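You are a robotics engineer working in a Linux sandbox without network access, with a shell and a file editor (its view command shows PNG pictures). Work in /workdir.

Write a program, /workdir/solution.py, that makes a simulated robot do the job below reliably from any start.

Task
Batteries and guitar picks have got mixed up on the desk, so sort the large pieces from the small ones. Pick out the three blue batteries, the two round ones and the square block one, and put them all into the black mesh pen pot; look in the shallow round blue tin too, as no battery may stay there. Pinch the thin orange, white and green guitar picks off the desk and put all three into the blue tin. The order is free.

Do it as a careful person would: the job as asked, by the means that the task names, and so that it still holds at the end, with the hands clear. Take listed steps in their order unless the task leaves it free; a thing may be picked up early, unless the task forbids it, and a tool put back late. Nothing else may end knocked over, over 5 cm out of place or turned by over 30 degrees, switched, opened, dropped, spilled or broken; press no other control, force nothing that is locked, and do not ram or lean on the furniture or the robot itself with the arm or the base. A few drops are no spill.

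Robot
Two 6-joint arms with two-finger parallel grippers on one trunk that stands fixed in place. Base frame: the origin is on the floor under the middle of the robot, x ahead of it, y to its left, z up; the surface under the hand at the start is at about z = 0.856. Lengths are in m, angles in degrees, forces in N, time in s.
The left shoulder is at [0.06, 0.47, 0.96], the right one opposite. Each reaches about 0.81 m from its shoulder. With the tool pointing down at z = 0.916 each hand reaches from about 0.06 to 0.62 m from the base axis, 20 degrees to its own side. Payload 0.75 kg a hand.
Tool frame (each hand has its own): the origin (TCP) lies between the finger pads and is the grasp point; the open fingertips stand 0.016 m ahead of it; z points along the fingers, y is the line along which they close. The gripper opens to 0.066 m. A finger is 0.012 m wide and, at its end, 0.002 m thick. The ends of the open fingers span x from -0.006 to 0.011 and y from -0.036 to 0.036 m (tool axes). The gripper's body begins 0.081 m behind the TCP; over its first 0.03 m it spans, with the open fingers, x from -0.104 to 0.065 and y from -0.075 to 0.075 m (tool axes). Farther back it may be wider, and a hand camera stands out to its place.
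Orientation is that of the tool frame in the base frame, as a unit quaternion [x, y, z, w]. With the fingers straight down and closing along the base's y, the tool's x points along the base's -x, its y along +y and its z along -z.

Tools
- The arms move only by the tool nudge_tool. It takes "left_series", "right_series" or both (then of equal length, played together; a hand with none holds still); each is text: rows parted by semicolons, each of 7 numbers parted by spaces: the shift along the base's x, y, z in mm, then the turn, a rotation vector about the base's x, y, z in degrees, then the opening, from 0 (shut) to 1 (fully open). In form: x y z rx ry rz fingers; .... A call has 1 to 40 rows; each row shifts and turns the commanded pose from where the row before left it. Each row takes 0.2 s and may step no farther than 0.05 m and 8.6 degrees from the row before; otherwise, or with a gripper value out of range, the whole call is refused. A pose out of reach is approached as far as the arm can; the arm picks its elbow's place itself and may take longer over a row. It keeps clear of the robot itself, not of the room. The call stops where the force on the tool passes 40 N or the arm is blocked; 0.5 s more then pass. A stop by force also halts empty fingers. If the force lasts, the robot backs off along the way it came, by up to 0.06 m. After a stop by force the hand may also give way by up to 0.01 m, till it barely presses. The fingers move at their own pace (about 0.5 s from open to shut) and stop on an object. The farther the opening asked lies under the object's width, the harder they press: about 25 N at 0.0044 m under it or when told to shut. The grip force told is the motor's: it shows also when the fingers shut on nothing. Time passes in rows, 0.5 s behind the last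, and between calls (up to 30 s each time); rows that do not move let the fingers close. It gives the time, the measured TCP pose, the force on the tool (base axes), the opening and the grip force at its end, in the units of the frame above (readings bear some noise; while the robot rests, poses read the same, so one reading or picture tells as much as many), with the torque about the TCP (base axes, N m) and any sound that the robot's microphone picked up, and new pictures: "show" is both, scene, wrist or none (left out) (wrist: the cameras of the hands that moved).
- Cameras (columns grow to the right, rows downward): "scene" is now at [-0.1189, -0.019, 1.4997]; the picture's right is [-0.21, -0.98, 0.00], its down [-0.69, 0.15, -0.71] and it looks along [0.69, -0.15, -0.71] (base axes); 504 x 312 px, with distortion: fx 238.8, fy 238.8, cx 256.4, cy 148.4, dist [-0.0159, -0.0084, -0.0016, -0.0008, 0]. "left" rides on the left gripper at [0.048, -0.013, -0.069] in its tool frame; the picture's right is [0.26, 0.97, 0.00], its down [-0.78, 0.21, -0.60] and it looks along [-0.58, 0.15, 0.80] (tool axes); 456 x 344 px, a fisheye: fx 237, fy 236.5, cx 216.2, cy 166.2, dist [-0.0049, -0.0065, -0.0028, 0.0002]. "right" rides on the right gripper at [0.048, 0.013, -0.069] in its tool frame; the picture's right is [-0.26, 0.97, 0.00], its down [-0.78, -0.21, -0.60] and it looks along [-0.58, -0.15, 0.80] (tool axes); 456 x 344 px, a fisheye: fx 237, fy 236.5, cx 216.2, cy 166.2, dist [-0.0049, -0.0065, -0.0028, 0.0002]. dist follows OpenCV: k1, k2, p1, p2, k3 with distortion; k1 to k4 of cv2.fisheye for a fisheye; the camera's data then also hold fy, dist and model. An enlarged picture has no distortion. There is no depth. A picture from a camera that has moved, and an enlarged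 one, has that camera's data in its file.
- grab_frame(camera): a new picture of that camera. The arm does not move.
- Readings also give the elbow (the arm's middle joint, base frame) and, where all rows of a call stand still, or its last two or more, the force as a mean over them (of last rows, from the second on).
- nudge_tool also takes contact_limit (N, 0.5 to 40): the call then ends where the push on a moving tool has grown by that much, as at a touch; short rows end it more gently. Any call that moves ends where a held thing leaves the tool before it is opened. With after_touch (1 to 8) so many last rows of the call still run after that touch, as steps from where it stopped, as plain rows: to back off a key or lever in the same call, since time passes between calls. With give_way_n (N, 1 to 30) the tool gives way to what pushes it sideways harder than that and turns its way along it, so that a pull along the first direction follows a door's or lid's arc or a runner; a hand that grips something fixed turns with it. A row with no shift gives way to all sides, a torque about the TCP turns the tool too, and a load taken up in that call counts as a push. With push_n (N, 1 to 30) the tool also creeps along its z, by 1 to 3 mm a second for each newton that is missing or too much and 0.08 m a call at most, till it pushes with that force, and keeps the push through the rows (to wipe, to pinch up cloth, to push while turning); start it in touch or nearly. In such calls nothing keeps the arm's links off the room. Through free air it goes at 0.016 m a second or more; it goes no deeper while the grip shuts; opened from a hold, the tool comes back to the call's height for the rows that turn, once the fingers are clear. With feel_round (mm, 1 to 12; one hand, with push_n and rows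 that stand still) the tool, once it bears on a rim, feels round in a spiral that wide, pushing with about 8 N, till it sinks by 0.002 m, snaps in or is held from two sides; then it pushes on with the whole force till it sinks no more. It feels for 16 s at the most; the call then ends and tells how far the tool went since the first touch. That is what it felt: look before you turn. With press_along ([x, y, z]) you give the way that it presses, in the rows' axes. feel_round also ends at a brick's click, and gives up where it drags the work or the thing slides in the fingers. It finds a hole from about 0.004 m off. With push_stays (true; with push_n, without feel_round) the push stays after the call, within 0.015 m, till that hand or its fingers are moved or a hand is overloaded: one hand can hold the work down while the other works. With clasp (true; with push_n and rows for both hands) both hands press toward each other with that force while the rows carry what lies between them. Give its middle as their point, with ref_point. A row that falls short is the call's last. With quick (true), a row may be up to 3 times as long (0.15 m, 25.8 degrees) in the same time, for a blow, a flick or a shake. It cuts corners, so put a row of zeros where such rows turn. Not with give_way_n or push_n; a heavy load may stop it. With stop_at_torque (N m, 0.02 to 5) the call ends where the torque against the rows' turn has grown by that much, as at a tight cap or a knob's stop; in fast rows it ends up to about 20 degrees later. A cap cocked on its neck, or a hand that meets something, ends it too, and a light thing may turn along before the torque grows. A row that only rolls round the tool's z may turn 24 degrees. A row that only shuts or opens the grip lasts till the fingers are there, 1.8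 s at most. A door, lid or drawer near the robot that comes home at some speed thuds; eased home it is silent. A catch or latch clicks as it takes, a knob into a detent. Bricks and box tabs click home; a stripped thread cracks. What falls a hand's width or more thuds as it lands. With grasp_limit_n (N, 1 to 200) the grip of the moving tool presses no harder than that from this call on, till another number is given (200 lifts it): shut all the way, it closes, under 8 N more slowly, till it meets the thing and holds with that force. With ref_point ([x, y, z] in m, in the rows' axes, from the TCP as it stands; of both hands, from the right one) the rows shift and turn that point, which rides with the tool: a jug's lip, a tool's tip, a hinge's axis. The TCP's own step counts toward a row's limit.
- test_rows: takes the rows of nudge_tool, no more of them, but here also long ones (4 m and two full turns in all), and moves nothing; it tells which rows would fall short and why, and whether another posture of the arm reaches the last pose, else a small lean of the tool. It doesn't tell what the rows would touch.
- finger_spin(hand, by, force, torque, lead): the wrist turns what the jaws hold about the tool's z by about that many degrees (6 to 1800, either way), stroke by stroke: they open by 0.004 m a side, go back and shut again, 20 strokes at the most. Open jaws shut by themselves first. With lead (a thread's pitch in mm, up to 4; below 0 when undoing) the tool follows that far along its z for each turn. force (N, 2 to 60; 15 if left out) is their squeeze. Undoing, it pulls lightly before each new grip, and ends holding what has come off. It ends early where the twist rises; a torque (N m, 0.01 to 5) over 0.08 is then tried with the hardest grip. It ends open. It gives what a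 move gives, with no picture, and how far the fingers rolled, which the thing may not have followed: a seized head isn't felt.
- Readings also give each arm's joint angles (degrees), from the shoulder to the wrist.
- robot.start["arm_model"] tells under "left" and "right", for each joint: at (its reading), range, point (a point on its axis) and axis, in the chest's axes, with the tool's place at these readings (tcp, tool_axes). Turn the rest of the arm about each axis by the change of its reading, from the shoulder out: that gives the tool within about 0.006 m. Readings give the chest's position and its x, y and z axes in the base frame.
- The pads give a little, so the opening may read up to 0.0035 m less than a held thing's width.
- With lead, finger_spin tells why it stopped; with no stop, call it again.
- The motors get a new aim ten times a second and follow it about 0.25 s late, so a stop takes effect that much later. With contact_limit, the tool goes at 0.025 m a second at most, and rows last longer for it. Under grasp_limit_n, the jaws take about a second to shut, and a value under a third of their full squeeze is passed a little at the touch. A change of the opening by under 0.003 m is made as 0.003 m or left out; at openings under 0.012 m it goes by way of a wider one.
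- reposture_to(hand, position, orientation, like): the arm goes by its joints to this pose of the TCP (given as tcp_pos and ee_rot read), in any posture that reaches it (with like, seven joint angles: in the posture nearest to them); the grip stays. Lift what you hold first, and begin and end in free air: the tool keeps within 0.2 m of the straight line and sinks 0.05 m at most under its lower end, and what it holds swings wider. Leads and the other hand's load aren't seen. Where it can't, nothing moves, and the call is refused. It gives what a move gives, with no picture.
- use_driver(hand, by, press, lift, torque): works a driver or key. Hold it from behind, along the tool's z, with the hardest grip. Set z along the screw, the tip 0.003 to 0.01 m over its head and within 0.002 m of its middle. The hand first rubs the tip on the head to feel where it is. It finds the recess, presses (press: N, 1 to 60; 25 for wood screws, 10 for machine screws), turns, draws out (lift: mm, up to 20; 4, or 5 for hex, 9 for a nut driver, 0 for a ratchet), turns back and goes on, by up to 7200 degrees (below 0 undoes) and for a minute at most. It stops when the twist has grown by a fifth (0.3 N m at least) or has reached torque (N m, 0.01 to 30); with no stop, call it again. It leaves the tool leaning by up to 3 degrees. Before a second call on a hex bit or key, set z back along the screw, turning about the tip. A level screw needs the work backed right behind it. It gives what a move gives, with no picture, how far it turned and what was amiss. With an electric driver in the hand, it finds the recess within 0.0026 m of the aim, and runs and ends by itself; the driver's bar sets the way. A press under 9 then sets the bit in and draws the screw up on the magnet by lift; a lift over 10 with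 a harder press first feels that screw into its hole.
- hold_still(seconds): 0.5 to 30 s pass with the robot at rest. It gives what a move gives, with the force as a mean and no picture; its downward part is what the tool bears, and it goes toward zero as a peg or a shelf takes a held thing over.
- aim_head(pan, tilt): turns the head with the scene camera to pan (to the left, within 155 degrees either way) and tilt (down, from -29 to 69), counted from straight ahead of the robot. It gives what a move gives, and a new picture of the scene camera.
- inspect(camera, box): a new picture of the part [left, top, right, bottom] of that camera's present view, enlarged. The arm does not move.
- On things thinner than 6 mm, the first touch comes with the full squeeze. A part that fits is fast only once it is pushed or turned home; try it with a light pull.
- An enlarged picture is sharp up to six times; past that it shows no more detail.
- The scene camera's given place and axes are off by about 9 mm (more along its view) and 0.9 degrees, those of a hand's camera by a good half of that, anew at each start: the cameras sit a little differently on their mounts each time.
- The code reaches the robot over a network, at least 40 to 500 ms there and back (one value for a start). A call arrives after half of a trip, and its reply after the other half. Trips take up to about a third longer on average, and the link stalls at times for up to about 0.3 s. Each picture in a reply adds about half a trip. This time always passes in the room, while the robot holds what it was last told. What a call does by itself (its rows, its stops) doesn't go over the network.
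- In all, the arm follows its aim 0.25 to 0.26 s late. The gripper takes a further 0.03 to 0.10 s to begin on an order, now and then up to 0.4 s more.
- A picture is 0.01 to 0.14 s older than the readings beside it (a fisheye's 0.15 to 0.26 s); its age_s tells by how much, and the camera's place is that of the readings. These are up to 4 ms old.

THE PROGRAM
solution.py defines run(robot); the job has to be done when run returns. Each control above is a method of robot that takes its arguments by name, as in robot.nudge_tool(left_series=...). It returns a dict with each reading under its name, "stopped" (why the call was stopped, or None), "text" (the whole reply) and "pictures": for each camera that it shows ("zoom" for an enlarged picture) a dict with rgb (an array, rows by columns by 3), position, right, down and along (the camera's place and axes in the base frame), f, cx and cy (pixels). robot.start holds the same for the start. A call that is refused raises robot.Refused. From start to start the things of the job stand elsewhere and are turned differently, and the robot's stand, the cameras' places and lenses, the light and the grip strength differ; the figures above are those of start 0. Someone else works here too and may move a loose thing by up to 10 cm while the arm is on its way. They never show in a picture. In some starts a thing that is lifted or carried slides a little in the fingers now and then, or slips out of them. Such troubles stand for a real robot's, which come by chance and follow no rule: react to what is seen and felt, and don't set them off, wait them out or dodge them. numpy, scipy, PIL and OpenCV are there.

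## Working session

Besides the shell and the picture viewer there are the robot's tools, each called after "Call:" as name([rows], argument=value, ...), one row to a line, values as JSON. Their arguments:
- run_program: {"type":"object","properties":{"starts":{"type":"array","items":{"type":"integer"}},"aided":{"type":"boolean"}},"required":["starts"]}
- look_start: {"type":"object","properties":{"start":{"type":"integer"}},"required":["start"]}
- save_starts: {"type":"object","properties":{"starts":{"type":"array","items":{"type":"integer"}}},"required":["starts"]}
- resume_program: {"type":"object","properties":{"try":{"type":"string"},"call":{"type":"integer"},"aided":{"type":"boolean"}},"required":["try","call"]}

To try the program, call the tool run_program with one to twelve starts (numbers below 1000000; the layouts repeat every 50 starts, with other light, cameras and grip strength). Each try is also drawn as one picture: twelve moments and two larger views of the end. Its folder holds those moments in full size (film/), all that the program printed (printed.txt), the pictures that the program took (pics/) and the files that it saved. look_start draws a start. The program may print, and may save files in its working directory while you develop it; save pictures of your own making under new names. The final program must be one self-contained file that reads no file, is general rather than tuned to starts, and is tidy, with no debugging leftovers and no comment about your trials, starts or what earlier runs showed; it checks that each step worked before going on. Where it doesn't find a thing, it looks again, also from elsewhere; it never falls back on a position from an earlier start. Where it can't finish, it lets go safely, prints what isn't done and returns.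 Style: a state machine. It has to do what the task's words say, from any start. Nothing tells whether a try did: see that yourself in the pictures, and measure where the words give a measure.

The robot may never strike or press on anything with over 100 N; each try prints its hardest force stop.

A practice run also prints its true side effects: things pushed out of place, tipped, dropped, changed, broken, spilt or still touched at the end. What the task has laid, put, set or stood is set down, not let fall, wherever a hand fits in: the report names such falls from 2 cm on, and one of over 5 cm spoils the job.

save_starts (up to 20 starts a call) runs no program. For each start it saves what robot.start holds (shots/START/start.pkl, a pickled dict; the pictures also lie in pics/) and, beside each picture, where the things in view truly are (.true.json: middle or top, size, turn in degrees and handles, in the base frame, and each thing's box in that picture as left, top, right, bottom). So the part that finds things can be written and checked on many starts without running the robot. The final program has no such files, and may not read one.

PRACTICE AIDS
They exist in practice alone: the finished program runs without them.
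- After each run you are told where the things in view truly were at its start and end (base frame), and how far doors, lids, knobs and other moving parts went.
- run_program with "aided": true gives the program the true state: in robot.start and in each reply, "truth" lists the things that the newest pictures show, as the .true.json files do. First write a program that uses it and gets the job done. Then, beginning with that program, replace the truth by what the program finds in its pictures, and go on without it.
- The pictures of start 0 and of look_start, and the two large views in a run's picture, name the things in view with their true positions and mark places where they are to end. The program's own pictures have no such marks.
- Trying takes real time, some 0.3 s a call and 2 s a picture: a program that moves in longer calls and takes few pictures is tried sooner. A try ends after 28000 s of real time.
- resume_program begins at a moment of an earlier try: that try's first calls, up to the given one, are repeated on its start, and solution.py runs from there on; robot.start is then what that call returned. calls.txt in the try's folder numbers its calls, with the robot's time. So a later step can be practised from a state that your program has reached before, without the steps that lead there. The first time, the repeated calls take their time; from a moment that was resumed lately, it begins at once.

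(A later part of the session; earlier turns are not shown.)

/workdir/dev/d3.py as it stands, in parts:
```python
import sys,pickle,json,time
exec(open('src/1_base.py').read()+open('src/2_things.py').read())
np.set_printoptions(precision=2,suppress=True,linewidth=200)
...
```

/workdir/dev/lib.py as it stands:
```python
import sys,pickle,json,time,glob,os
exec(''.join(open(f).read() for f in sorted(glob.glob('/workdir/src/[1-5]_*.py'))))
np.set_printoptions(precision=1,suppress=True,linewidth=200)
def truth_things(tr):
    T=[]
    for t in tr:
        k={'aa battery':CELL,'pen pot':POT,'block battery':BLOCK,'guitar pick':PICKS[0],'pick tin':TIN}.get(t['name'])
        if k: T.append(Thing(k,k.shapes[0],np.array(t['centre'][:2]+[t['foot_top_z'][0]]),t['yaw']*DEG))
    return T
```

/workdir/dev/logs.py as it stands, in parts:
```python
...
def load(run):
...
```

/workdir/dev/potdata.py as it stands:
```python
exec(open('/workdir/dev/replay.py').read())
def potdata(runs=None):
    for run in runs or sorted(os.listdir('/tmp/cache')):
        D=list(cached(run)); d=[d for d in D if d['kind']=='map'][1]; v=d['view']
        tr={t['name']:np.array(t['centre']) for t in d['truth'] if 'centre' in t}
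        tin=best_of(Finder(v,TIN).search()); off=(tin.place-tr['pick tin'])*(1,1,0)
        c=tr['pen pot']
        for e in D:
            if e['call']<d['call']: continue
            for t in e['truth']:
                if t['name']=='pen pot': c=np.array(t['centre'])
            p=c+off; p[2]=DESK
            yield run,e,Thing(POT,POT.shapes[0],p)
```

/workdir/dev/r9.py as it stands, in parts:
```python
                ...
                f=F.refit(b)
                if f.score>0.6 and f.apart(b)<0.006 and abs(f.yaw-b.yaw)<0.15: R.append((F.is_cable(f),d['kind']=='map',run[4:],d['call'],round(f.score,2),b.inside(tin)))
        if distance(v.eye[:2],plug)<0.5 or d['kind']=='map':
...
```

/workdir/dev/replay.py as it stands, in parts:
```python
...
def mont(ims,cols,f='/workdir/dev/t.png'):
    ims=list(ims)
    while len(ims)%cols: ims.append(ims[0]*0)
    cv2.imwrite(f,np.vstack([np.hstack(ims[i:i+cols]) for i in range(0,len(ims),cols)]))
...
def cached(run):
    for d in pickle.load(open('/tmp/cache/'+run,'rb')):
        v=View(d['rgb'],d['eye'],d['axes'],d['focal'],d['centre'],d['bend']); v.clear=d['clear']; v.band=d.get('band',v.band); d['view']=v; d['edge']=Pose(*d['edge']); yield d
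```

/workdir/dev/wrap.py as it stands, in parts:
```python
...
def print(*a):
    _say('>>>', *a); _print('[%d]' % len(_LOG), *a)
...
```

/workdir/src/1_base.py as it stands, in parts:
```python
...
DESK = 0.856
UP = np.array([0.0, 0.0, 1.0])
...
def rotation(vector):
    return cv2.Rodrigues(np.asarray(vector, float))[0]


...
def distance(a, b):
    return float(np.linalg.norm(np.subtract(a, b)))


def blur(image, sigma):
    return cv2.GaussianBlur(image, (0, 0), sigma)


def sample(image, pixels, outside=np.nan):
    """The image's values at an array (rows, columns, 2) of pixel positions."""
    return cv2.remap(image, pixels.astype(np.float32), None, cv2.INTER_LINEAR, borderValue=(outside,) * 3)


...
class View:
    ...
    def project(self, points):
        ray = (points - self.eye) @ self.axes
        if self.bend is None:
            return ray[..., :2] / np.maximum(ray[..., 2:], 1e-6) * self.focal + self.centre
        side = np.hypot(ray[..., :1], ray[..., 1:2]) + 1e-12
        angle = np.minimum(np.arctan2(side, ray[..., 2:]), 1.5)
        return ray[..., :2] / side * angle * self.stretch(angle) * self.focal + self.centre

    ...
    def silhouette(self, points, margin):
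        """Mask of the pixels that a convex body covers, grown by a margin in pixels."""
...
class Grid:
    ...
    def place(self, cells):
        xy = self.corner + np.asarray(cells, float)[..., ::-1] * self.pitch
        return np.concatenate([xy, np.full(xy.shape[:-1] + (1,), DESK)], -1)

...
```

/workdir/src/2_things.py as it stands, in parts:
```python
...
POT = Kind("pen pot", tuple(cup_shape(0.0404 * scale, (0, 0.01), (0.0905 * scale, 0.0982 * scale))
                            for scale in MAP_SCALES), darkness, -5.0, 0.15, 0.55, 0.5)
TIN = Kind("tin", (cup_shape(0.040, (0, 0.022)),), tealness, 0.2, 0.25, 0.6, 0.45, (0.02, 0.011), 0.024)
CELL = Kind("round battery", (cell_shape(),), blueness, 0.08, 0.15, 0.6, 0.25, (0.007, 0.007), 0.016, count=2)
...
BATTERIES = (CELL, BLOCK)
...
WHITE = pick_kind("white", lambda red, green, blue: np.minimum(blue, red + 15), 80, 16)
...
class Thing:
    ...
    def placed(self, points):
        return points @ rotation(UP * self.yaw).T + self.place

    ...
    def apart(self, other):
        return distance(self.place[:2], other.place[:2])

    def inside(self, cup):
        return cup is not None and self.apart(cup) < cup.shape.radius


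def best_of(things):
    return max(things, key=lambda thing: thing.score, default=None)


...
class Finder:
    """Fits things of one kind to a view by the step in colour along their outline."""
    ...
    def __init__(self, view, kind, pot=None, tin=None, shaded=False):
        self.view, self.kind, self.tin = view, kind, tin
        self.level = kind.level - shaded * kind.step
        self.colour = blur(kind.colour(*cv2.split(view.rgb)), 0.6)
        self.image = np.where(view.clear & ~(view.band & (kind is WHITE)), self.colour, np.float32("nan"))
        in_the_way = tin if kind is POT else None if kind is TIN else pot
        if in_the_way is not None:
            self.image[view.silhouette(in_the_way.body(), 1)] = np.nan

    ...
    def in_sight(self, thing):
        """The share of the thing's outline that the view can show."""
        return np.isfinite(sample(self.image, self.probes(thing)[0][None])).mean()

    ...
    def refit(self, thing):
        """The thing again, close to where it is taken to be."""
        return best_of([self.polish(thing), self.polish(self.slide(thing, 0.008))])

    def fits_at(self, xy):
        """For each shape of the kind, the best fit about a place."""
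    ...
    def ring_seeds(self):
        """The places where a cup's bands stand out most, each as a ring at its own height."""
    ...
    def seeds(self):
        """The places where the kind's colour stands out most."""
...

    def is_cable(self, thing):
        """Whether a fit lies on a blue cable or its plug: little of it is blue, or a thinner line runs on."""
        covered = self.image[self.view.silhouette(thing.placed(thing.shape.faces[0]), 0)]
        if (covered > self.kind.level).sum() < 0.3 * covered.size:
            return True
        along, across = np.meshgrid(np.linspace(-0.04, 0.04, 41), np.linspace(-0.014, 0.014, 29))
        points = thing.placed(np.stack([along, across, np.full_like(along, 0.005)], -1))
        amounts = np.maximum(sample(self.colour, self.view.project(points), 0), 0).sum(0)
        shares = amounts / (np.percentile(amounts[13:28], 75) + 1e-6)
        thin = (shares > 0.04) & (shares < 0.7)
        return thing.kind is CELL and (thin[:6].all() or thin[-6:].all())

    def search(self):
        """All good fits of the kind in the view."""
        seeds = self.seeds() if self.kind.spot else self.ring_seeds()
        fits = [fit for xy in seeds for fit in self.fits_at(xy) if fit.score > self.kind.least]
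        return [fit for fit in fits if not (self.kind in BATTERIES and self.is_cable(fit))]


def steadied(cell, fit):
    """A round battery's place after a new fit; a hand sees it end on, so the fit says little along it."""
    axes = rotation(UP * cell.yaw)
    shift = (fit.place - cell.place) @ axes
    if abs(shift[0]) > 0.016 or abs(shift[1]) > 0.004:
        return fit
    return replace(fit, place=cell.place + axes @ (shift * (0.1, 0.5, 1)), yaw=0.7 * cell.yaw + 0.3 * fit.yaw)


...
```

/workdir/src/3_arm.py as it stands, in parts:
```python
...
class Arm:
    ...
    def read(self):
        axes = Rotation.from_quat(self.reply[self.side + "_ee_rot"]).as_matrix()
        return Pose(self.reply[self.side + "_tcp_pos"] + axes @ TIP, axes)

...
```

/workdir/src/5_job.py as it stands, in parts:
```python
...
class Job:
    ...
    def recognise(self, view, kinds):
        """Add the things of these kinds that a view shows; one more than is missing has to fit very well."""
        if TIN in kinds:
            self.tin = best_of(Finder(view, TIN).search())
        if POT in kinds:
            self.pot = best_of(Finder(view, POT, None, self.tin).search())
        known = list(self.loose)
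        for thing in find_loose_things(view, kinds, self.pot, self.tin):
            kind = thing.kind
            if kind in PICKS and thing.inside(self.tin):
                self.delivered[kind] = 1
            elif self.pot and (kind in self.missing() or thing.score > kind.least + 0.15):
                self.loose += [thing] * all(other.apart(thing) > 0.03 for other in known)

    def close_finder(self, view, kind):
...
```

```bash
cd /workdir && ls /tmp/cache && cat > dev/r10.py <<'EOF'
exec(open('/workdir/dev/replay.py').read())
# collect rectified blueness strips about true round batteries and plug fits
out=[]
for run in sorted(os.listdir('/tmp/cache'))[int(sys.argv[1])::2]:
    if run[:3]=='024' : continue
    D=list(cached(run)); M=[d for d in D if d['kind']=='map']
    v=M[1]['view']; tin=best_of(Finder(v,TIN).search()); pot=best_of(Finder(v,POT,None,tin).search())
    tr=[t for t in M[1]['truth'] if 'AA' in t['name'] or 'round' in t['name']]
    F=Finder(v,CELL,pot,tin)
    B=[f for xy in F.seeds() for f in F.fits_at(xy) if f.score>0.6]
    plug=tin.place[:2]+(0.2,-0.025)
    B=[b for b in B if distance(b.place[:2],plug)>0.05 and min(distance(b.place[:2],t['centre'][:2]) for t in tr)<0.025] if tr else []
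    BB=[]
    for b in sorted(B,key=lambda b:-b.score):
        if all(b.apart(o)>0.03 for o in BB): BB.append(b)
    for d in D:
        v=d['view']
        if d['call']<M[1]['call'] or d['kind']!='map' and not (d['fix'] and v.eye[2]>DESK+0.17): continue
        F=Finder(v,CELL,pot,tin)
        def add(f,true):
            along, across = np.meshgrid(np.linspace(-0.06, 0.06, 121), np.linspace(-0.02, 0.02, 41))
            px=v.project(f.placed(np.stack([along, across, np.full_like(along, 0.005)], -1)))
            out.append(dict(true=true,map=d['kind']=='map',run=run,call=d['call'],score=f.score,sight=F.in_sight(f),dist=distance(v.eye,f.place),tin=f.inside(tin),
              col=sample(F.colour,px,0),img=sample(F.image,px),rgb=sample(v.rgb,px,0),eye=(v.eye-f.place)@rotation(UP*f.yaw)))
        for b in BB:
            if F.in_sight(b)>0.6:
                f=F.refit(b)
                if f.score>0.6 and f.apart(b)<0.006 and abs(f.yaw-b.yaw)<0.15: add(f,True)
        if distance(v.eye[:2],plug)<0.5 or d['kind']=='map':
            f=F.fits_at(plug)[0]
            if f.score>0.6: add(f,False)
pickle.dump(out,open('/tmp/strips%s.pkl'%sys.argv[1],'wb'))
print(len(out),sum(o['true'] for o in out))
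EOF
python - <<'EOF'
exec(open('/workdir/dev/replay.py').read())
D=list(cached(sorted(os.listdir('/tmp/cache'))[-1])); print([t['name'] for t in [d for d in D if d['kind']=='map'][1]['truth']])
EOF
```

```text
009_start4
009_start5
009_start6
009_start7
023_start0
023_start1
023_start2
023_start3
024_start1
024_start10
024_start2
025_start10
025_start11
025_start2
025_start4
025_start5
025_start6
026_start12
026_start13
026_start14
026_start15
026_start16
026_start7
026_start8
026_start9
['aa battery', 'pen pot', 'aa battery', 'block battery', 'guitar pick', 'pick tin', 'guitar pick', 'guitar pick', 'Sys key', 'Menu key', 'right Alt key', 'right Ctrl key', 'Left key', 'Down key', 'Space key', 'slash key', 'aa battery', 'pen pot', 'aa battery', 'block battery', 'guitar pick', 'pick tin', 'guitar pick', 'guitar pick', 'Sys key', 'Menu key', 'right Alt key', 'right Ctrl key', 'Space key', 'slash key', 'dot key', 'right Shift key', 'aa battery', 'pen pot', 'aa battery', 'block battery', 'guitar pick', 'pick tin', 'guitar pick', 'guitar pick', 'Sys key', 'Menu key', 'right Alt key', 'right Ctrl key', 'Space key', 'slash key', 'dot key', 'right Shift key', 'aa battery', 'pen pot', 'aa battery', 'block battery', 'guitar pick', 'pick tin', 'guitar pick', 'guitar pick', 'Sys key', 'Menu key', 'right Alt key', 'right Ctrl key', 'Space key', 'slash key', 'dot key', 'right Shift key', 'aa battery', 'pen pot', 'aa battery', 'block battery', 'guitar pick', 'pick tin', 'guitar pick', 'guitar pick', 'Sys key', 'Menu key', 'right Alt key', 'right Ctrl key', 'Space key', 'slash key', 'dot key', 'right Shift key', 'aa battery', 'pen pot', 'aa battery', 'block battery', 'guitar pick', 'pick tin', 'guitar pick', 'guitar pick', 'Sys key', 'Menu key', 'right Alt key', 'right Ctrl key', 'Space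 key', 'slash key', 'dot key', 'right Shift key']
```

```bash
cd /workdir && sed -i "s/'AA' in t\['name'\] or 'round' in t\['name'\]/t['name']=='aa battery'/" dev/r10.py && (python dev/r10.py 0 & python dev/r10.py 1; wait) && cat > dev/r11.py <<'EOF'
exec(open('/workdir/dev/replay.py').read())
S=pickle.load(open('/tmp/strips0.pkl','rb'))+pickle.load(open('/tmp/strips1.pkl','rb'))
import random; random.seed(1)
def im(s):
    a=np.clip(s['rgb'],0,255).astype(np.uint8)[...,::-1]
    b=cv2.cvtColor(np.clip(s['col']*400+40,0,255).astype(np.uint8),cv2.COLOR_GRAY2BGR)
    x=cv2.resize(np.vstack([a,b]),None,fx=2,fy=2,interpolation=cv2.INTER_CUBIC)
    cv2.putText(x,'%s %.2f %d %.1f'%('M' if s['map'] else 'h',s['score'],s['dist']*1000,s['sight']),(2,12),0,0.4,(0,255,255))
    return x
P=[s for s in S if not s['true']]; Tt=[s for s in S if s['true']]
print(len(P),sum(s['map'] for s in P),len(Tt))
pm=[s for s in P if s['map']]; ph=[s for s in P if not s['map']]
mont([im(s) for s in random.sample(pm,min(6,len(pm)))+random.sample(ph,min(18,len(ph)))+random.sample(Tt,12)],6)
EOF
python dev/r11.py
```

```text
72 46
114 57
83 12 103
```

View /workdir/dev/t.png

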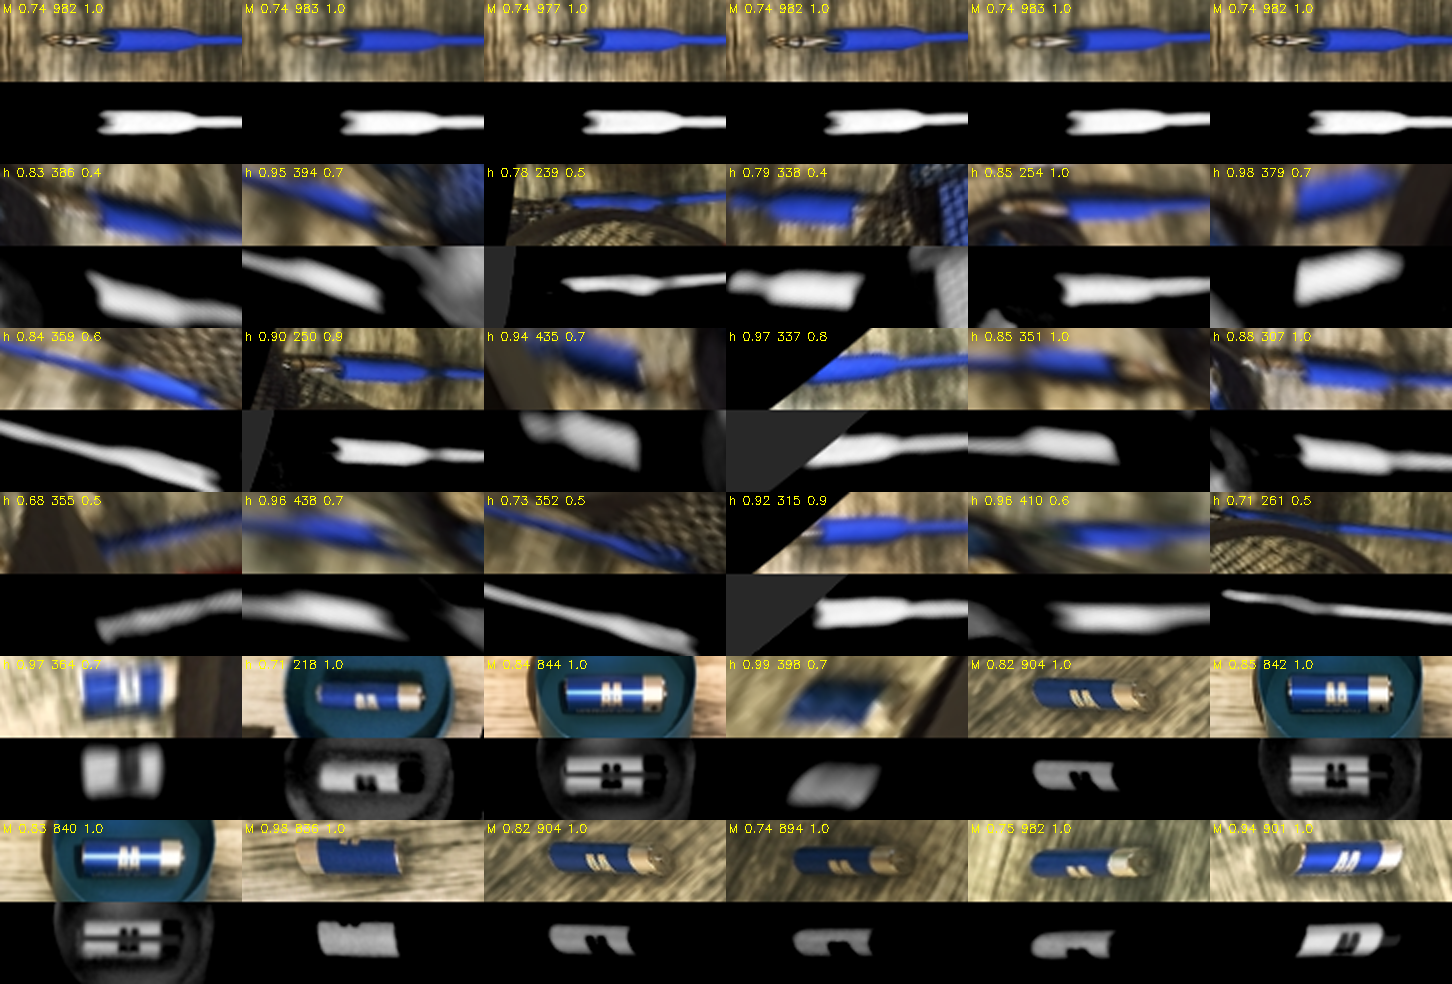

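```bash
cd /workdir && cat > dev/r12.py <<'EOF'
exec(open('/workdir/dev/replay.py').read())
S=pickle.load(open('/tmp/strips0.pkl','rb'))+pickle.load(open('/tmp/strips1.pkl','rb'))
def runs_on(s,share,L):
    st=s['col'][:,60-L:61+L]; mid=(slice(14,27),slice(L-15,L+16))
    lab=cv2.connectedComponents((st>share*np.percentile(st[mid],80)).astype(np.uint8))[1]
    return np.intersect1d(lab[mid],lab[:,[0,-1]]).any()
for share in (0.3,0.4,0.5,0.6):
  for L in (40,45,50,55):
    r=[(s,runs_on(s,share,L)) for s in S]
    print(share,L,'true rej',sum(c for s,c in r if s['true']),'plug acc maps',sum(not c for s,c in r if not s['true'] and s['map']),'hand',sum(not c for s,c in r if not s['true'] and not s['map']), 'hand near',sum(not c for s,c in r if not s['true'] and not s['map'] and s['dist']<0.33 and s['sight']>0.8))
print([(round(s['score'],2),round(s['dist'],2),round(s['sight'],2)) for s in S if not s['true'] and not runs_on(s,0.45,45)])
print(np.percentile([np.percentile(s['col'][14:27,45:76],80) for s in S if s['true']],[0,10,50,90,100]),np.percentile([np.percentile(s['col'][14:27,45:76],80) for s in S if not s['true']],[0,10,50,90,100]))
EOF
python dev/r12.py
```

```text
0.3 40 true rej 0 plug acc maps 0 hand 5 hand near 0
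0.3 45 true rej 0 plug acc maps 0 hand 8 hand near 0
0.3 50 true rej 0 plug acc maps 0 hand 14 hand near 1
0.3 55 true rej 0 plug acc maps 0 hand 14 hand near 1
0.4 40 true rej 0 plug acc maps 0 hand 8 hand near 0
0.4 45 true rej 0 plug acc maps 0 hand 10 hand near 0
0.4 50 true rej 0 plug acc maps 0 hand 15 hand near 1
0.4 55 true rej 0 plug acc maps 0 hand 15 hand near 1
0.5 40 true rej 0 plug acc maps 0 hand 14 hand near 2
0.5 45 true rej 0 plug acc maps 0 hand 16 hand near 2
0.5 50 true rej 0 plug acc maps 0 hand 20 hand near 3
0.5 55 true rej 0 plug acc maps 0 hand 22 hand near 3
0.6 40 true rej 0 plug acc maps 0 hand 24 hand near 5
0.6 45 true rej 0 plug acc maps 0 hand 24 hand near 5
0.6 50 true rej 0 plug acc maps 0 hand 29 hand near 6
0.6 55 true rej 0 plug acc maps 0 hand 29 hand near 6
[(0.98, 0.38, np.float64(0.9)), (0.69, 0.37, np.float64(0.42)), (0.78, 0.32, np.float64(0.47)), (0.63, 0.32, np.float64(0.54)), (0.94, 0.44, np.float64(0.72)), (0.64, 0.3, np.float64(0.42)), (0.92, 0.26, np.float64(0.51)), (0.9, 0.25, np.float64(0.92)), (1.0, 0.38, np.float64(0.51)), (0.9, 0.47, np.float64(0.67)), (0.98, 0.38, np.float64(0.72)), (0.86, 0.29, np.float64(0.54))]
[0.1 0.2 0.3 0.4 0.4] [0.2 0.3 0.5 0.5 0.5]
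```

```bash
cd /workdir && python - <<'EOF'
import sys; sys.path.insert(0,'dev'); from sub import sub
s=open('src/2_things.py').read()
a=s.index('    def is_cable(self, thing):'); b=s.index('def steadied')
s=s[:a]+'''    def may_be_cable(self, thing):
        """Whether a fit may lie on a blue cable or its plug: little of it is blue, or the blue runs on beyond it."""
        view = self.view
        covered = self.image[view.silhouette(thing.placed(thing.shape.faces[0]), 0)]
        if (covered > self.kind.level).sum() < 0.3 * covered.size:
            return True
        if thing.kind is not CELL or thing.inside(self.tin):
            return False
        if view.bend is not None and (distance(view.eye, thing.place) > 0.34 or self.in_sight(thing) < 0.8):
            return True
        along, across = np.meshgrid(np.linspace(-0.042, 0.042, 85), np.linspace(-0.02, 0.02, 41))
        points = thing.placed(np.stack([along, across, np.full_like(along, 0.005)], -1))
        strip, middle = np.nan_to_num(sample(self.image, view.project(points))), np.s_[14:27, 27:58]
        blue = strip > max(0.35 * np.percentile(strip[middle], 80), 0.12)
        patches = cv2.connectedComponents(blue.astype(np.uint8))[1]
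        return np.intersect1d(patches[middle], patches[:, [0, -1]]).any()

    def search(self):
        """All good fits of the kind in the view."""
        seeds = self.seeds() if self.kind.spot else self.ring_seeds()
        fits = [fit for xy in seeds for fit in self.fits_at(xy) if fit.score > self.kind.least]
        return [fit for fit in fits if not (self.kind in BATTERIES and self.may_be_cable(fit))]


'''+s[b:]
s=s.replace('''        self.colour = blur(kind.colour(*cv2.split(view.rgb)), 0.6)
        self.image = np.where(view.clear & ~(view.band & (kind is WHITE)), self.colour, np.float32("nan"))
''','''        self.image = blur(kind.colour(*cv2.split(view.rgb)), 0.6)
        self.image[~view.clear | view.band & (kind is WHITE)] = np.nan
''')
open('src/2_things.py','w').write(s)
sub('src/5_job.py','''                self.loose += [thing] * all(other.apart(thing) > 0.03 for other in known)
''','''                if all(other.apart(thing) > 0.03 for other in known):
                    self.loose.append(thing)
''')
EOF
sed -i 's/F.is_cable/F.may_be_cable/g' dev/r9.py; sed -i "s/R.append((F.may_be_cable(f),d\['kind'\]=='map',run\[4:\],d\['call'\],round(f.score,2),b.inside(tin)))/R.append((F.may_be_cable(f),d['kind']=='map',run[4:],d['call'],round(f.score,2),round(distance(v.eye,f.place)*1000),round(float(F.in_sight(f)),2)))/" dev/r9.py; dev/build.sh; (python dev/r9.py 0 & python dev/r9.py 1; wait); cat dev/r8.py
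```

```text
1757 solution.py
true 46 rejected [(True, False, 'start2', 24, 0.86, 413, 0.72)]
plug 26 maps 2 accepted []
true 58 rejected [(True, False, 'start2', 24, 0.82, 435, 0.74), (True, False, 'start7', 36, 0.8, 464, 1.0)]
plug 57 maps 10 accepted [(False, 'start15', 97, 0.87, np.float64(1.0), 276)]
exec(open('/workdir/dev/potdata.py').read())
last=None;R=[]
for run,e,pot in potdata(sys.argv[1:]):
    if e['kind']!='map' or last==(run,e['call']): continue
    last=(run,e['call']); v=e['view']; t0=time.time()
    T_=Finder(v,TIN).search(); tin=best_of(T_); P=Finder(v,POT,None,tin).search(); p=best_of(P)
    L=find_loose_things(v,(*BATTERIES,*PICKS),p,tin)
    print(run[2:],e['call'],'tin %.2f/%d'%(tin.score,len(T_)),'pot %.2f %.0f'%(p.score,p.apart(pot)*1000),['%.2f'%q.score for q in P if q.apart(p)>0.02],' '.join('%s%s%.2f'%(t.kind.name[0],'*' if t.inside(tin) else '',t.score) for t in L))
```

```bash
cd /workdir && time python dev/r8.py 2>&1 | cut -c1-150 | awk 'NR%2==1' | head -60; ls shots | head -40 | tr '\n' ' '
```

```text
9_start4 0 tin 0.95/1 pot 0.88 2 [] w1.00 g0.98 o0.97 r*0.85 b0.72 r0.82
9_start6 0 tin 0.94/1 pot 0.80 2 [] b0.96 o0.99 w0.99 g0.99 r0.92 r*0.84
3_start0 23 tin 0.95/1 pot 0.80 1 [] b0.98 w1.00 g0.99 o0.97 r0.96 r*0.82
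3_start1 22 tin 0.91/1 pot 0.87 2 [] b0.97 w1.00 g0.97 r0.93 o0.92 r*0.85
3_start1 130 tin 0.90/1 pot 0.76 3 [] w*1.00 g0.99 o0.92
3_start1 207 tin 0.90/1 pot 0.76 3 [] o*0.99
3_start2 40 tin 0.94/1 pot 0.86 2 [] b0.99 w1.00 r0.99 g0.99 o0.93
3_start2 76 tin 0.94/1 pot 0.85 2 ['0.56'] b0.99 w1.00 g0.99 o0.93
3_start2 128 tin 0.94/1 pot 0.77 1 [] w1.00 g0.99 o0.93
3_start2 209 tin 0.94/1 pot 0.77 1 [] g*0.96 o0.96
3_start2 236 tin 0.94/1 pot 0.77 1 [] g*0.96 o0.96
3_start3 23 tin 0.95/1 pot 0.81 2 [] b0.95 w1.00 o0.99 r0.98 g0.98 r*0.84
3_start3 182 tin 0.94/1 pot 0.73 1 [] w*1.00 g*0.92
4_start10 23 tin 0.92/1 pot 0.80 2 [] b0.97 w1.00 g0.97 o0.95 r0.93 r*0.85
5_start10 23 tin 0.93/1 pot 0.79 2 [] b0.97 w1.00 g0.97 o0.96 r0.93 r*0.85
5_start10 189 tin 0.92/1 pot 0.76 3 [] o*1.00 g*0.94
5_start11 140 tin 0.93/1 pot 0.74 4 [] w1.00 o*1.00 g0.96
5_start11 224 tin 0.92/1 pot 0.78 5 [] g*0.94 w*0.76
5_start2 151 tin 0.93/1 pot 0.77 1 [] g1.00 o*1.00 w*0.87
5_start4 25 tin 0.95/1 pot 0.86 2 [] b0.94 w1.00 o0.98 g0.98 r*0.84 r0.82
5_start4 142 tin 0.95/1 pot 0.90 3 [] w*1.00 o0.99 g0.98
5_start4 208 tin 0.95/1 pot 0.90 2 [] o*0.80
5_start5 179 tin 0.92/1 pot 0.74 2 [] 
5_start6 180 tin 0.93/1 pot 0.63 2 [] g*0.98
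6_start12 92 tin 0.92/1 pot 0.75 3 [] w1.00 g0.99 o0.97
6_start13 23 tin 0.95/1 pot 0.84 1 ['0.56'] b1.00 w1.00 o0.98 g0.96 r0.92 r*0.83
6_start13 194 tin 0.95/1 pot 0.76 1 [] w*1.00 g*0.90
6_start14 94 tin 0.87/1 pot 0.79 1 [] w1.00 o0.99 g0.94
6_start15 23 tin 0.92/1 pot 0.83 2 [] b0.91 w1.00 g0.94 o0.92 r*0.82 r0.74
6_start15 76 tin 0.92/1 pot 0.84 2 [] w1.00 g0.94 o0.93 r0.74
6_start15 199 tin 0.91/1 pot 0.83 2 [] o*0.98 g*0.82 r0.74
6_start16 177 tin 0.95/1 pot 0.70 1 [] w*1.00
6_start7 35 tin 0.93/1 pot 0.95 2 [] b0.94 w1.00 o0.99 g0.96 r0.89 r*0.82
6_start8 23 tin 0.78/1 pot 0.83 3 [] b0.91 w1.00 o0.96 r0.93 g0.92 r*0.80
6_start8 192 tin 0.78/1 pot 0.79 4 [] o*0.99
6_start9 152 tin 0.92/1 pot 0.71 2 [] w*1.00 o*1.00 g0.98
6_start9 194 tin 0.92/1 pot 0.71 2 [] o*0.99 g*0.92
0 1 10 11 12 13 14 15 16 17 18 19 2 20 21 22 23 24 25 26 27 28 29 3 4 5 6 7 8 9 
real	2m7.148s
user	2m7.329s
sys	0m0.785s
```

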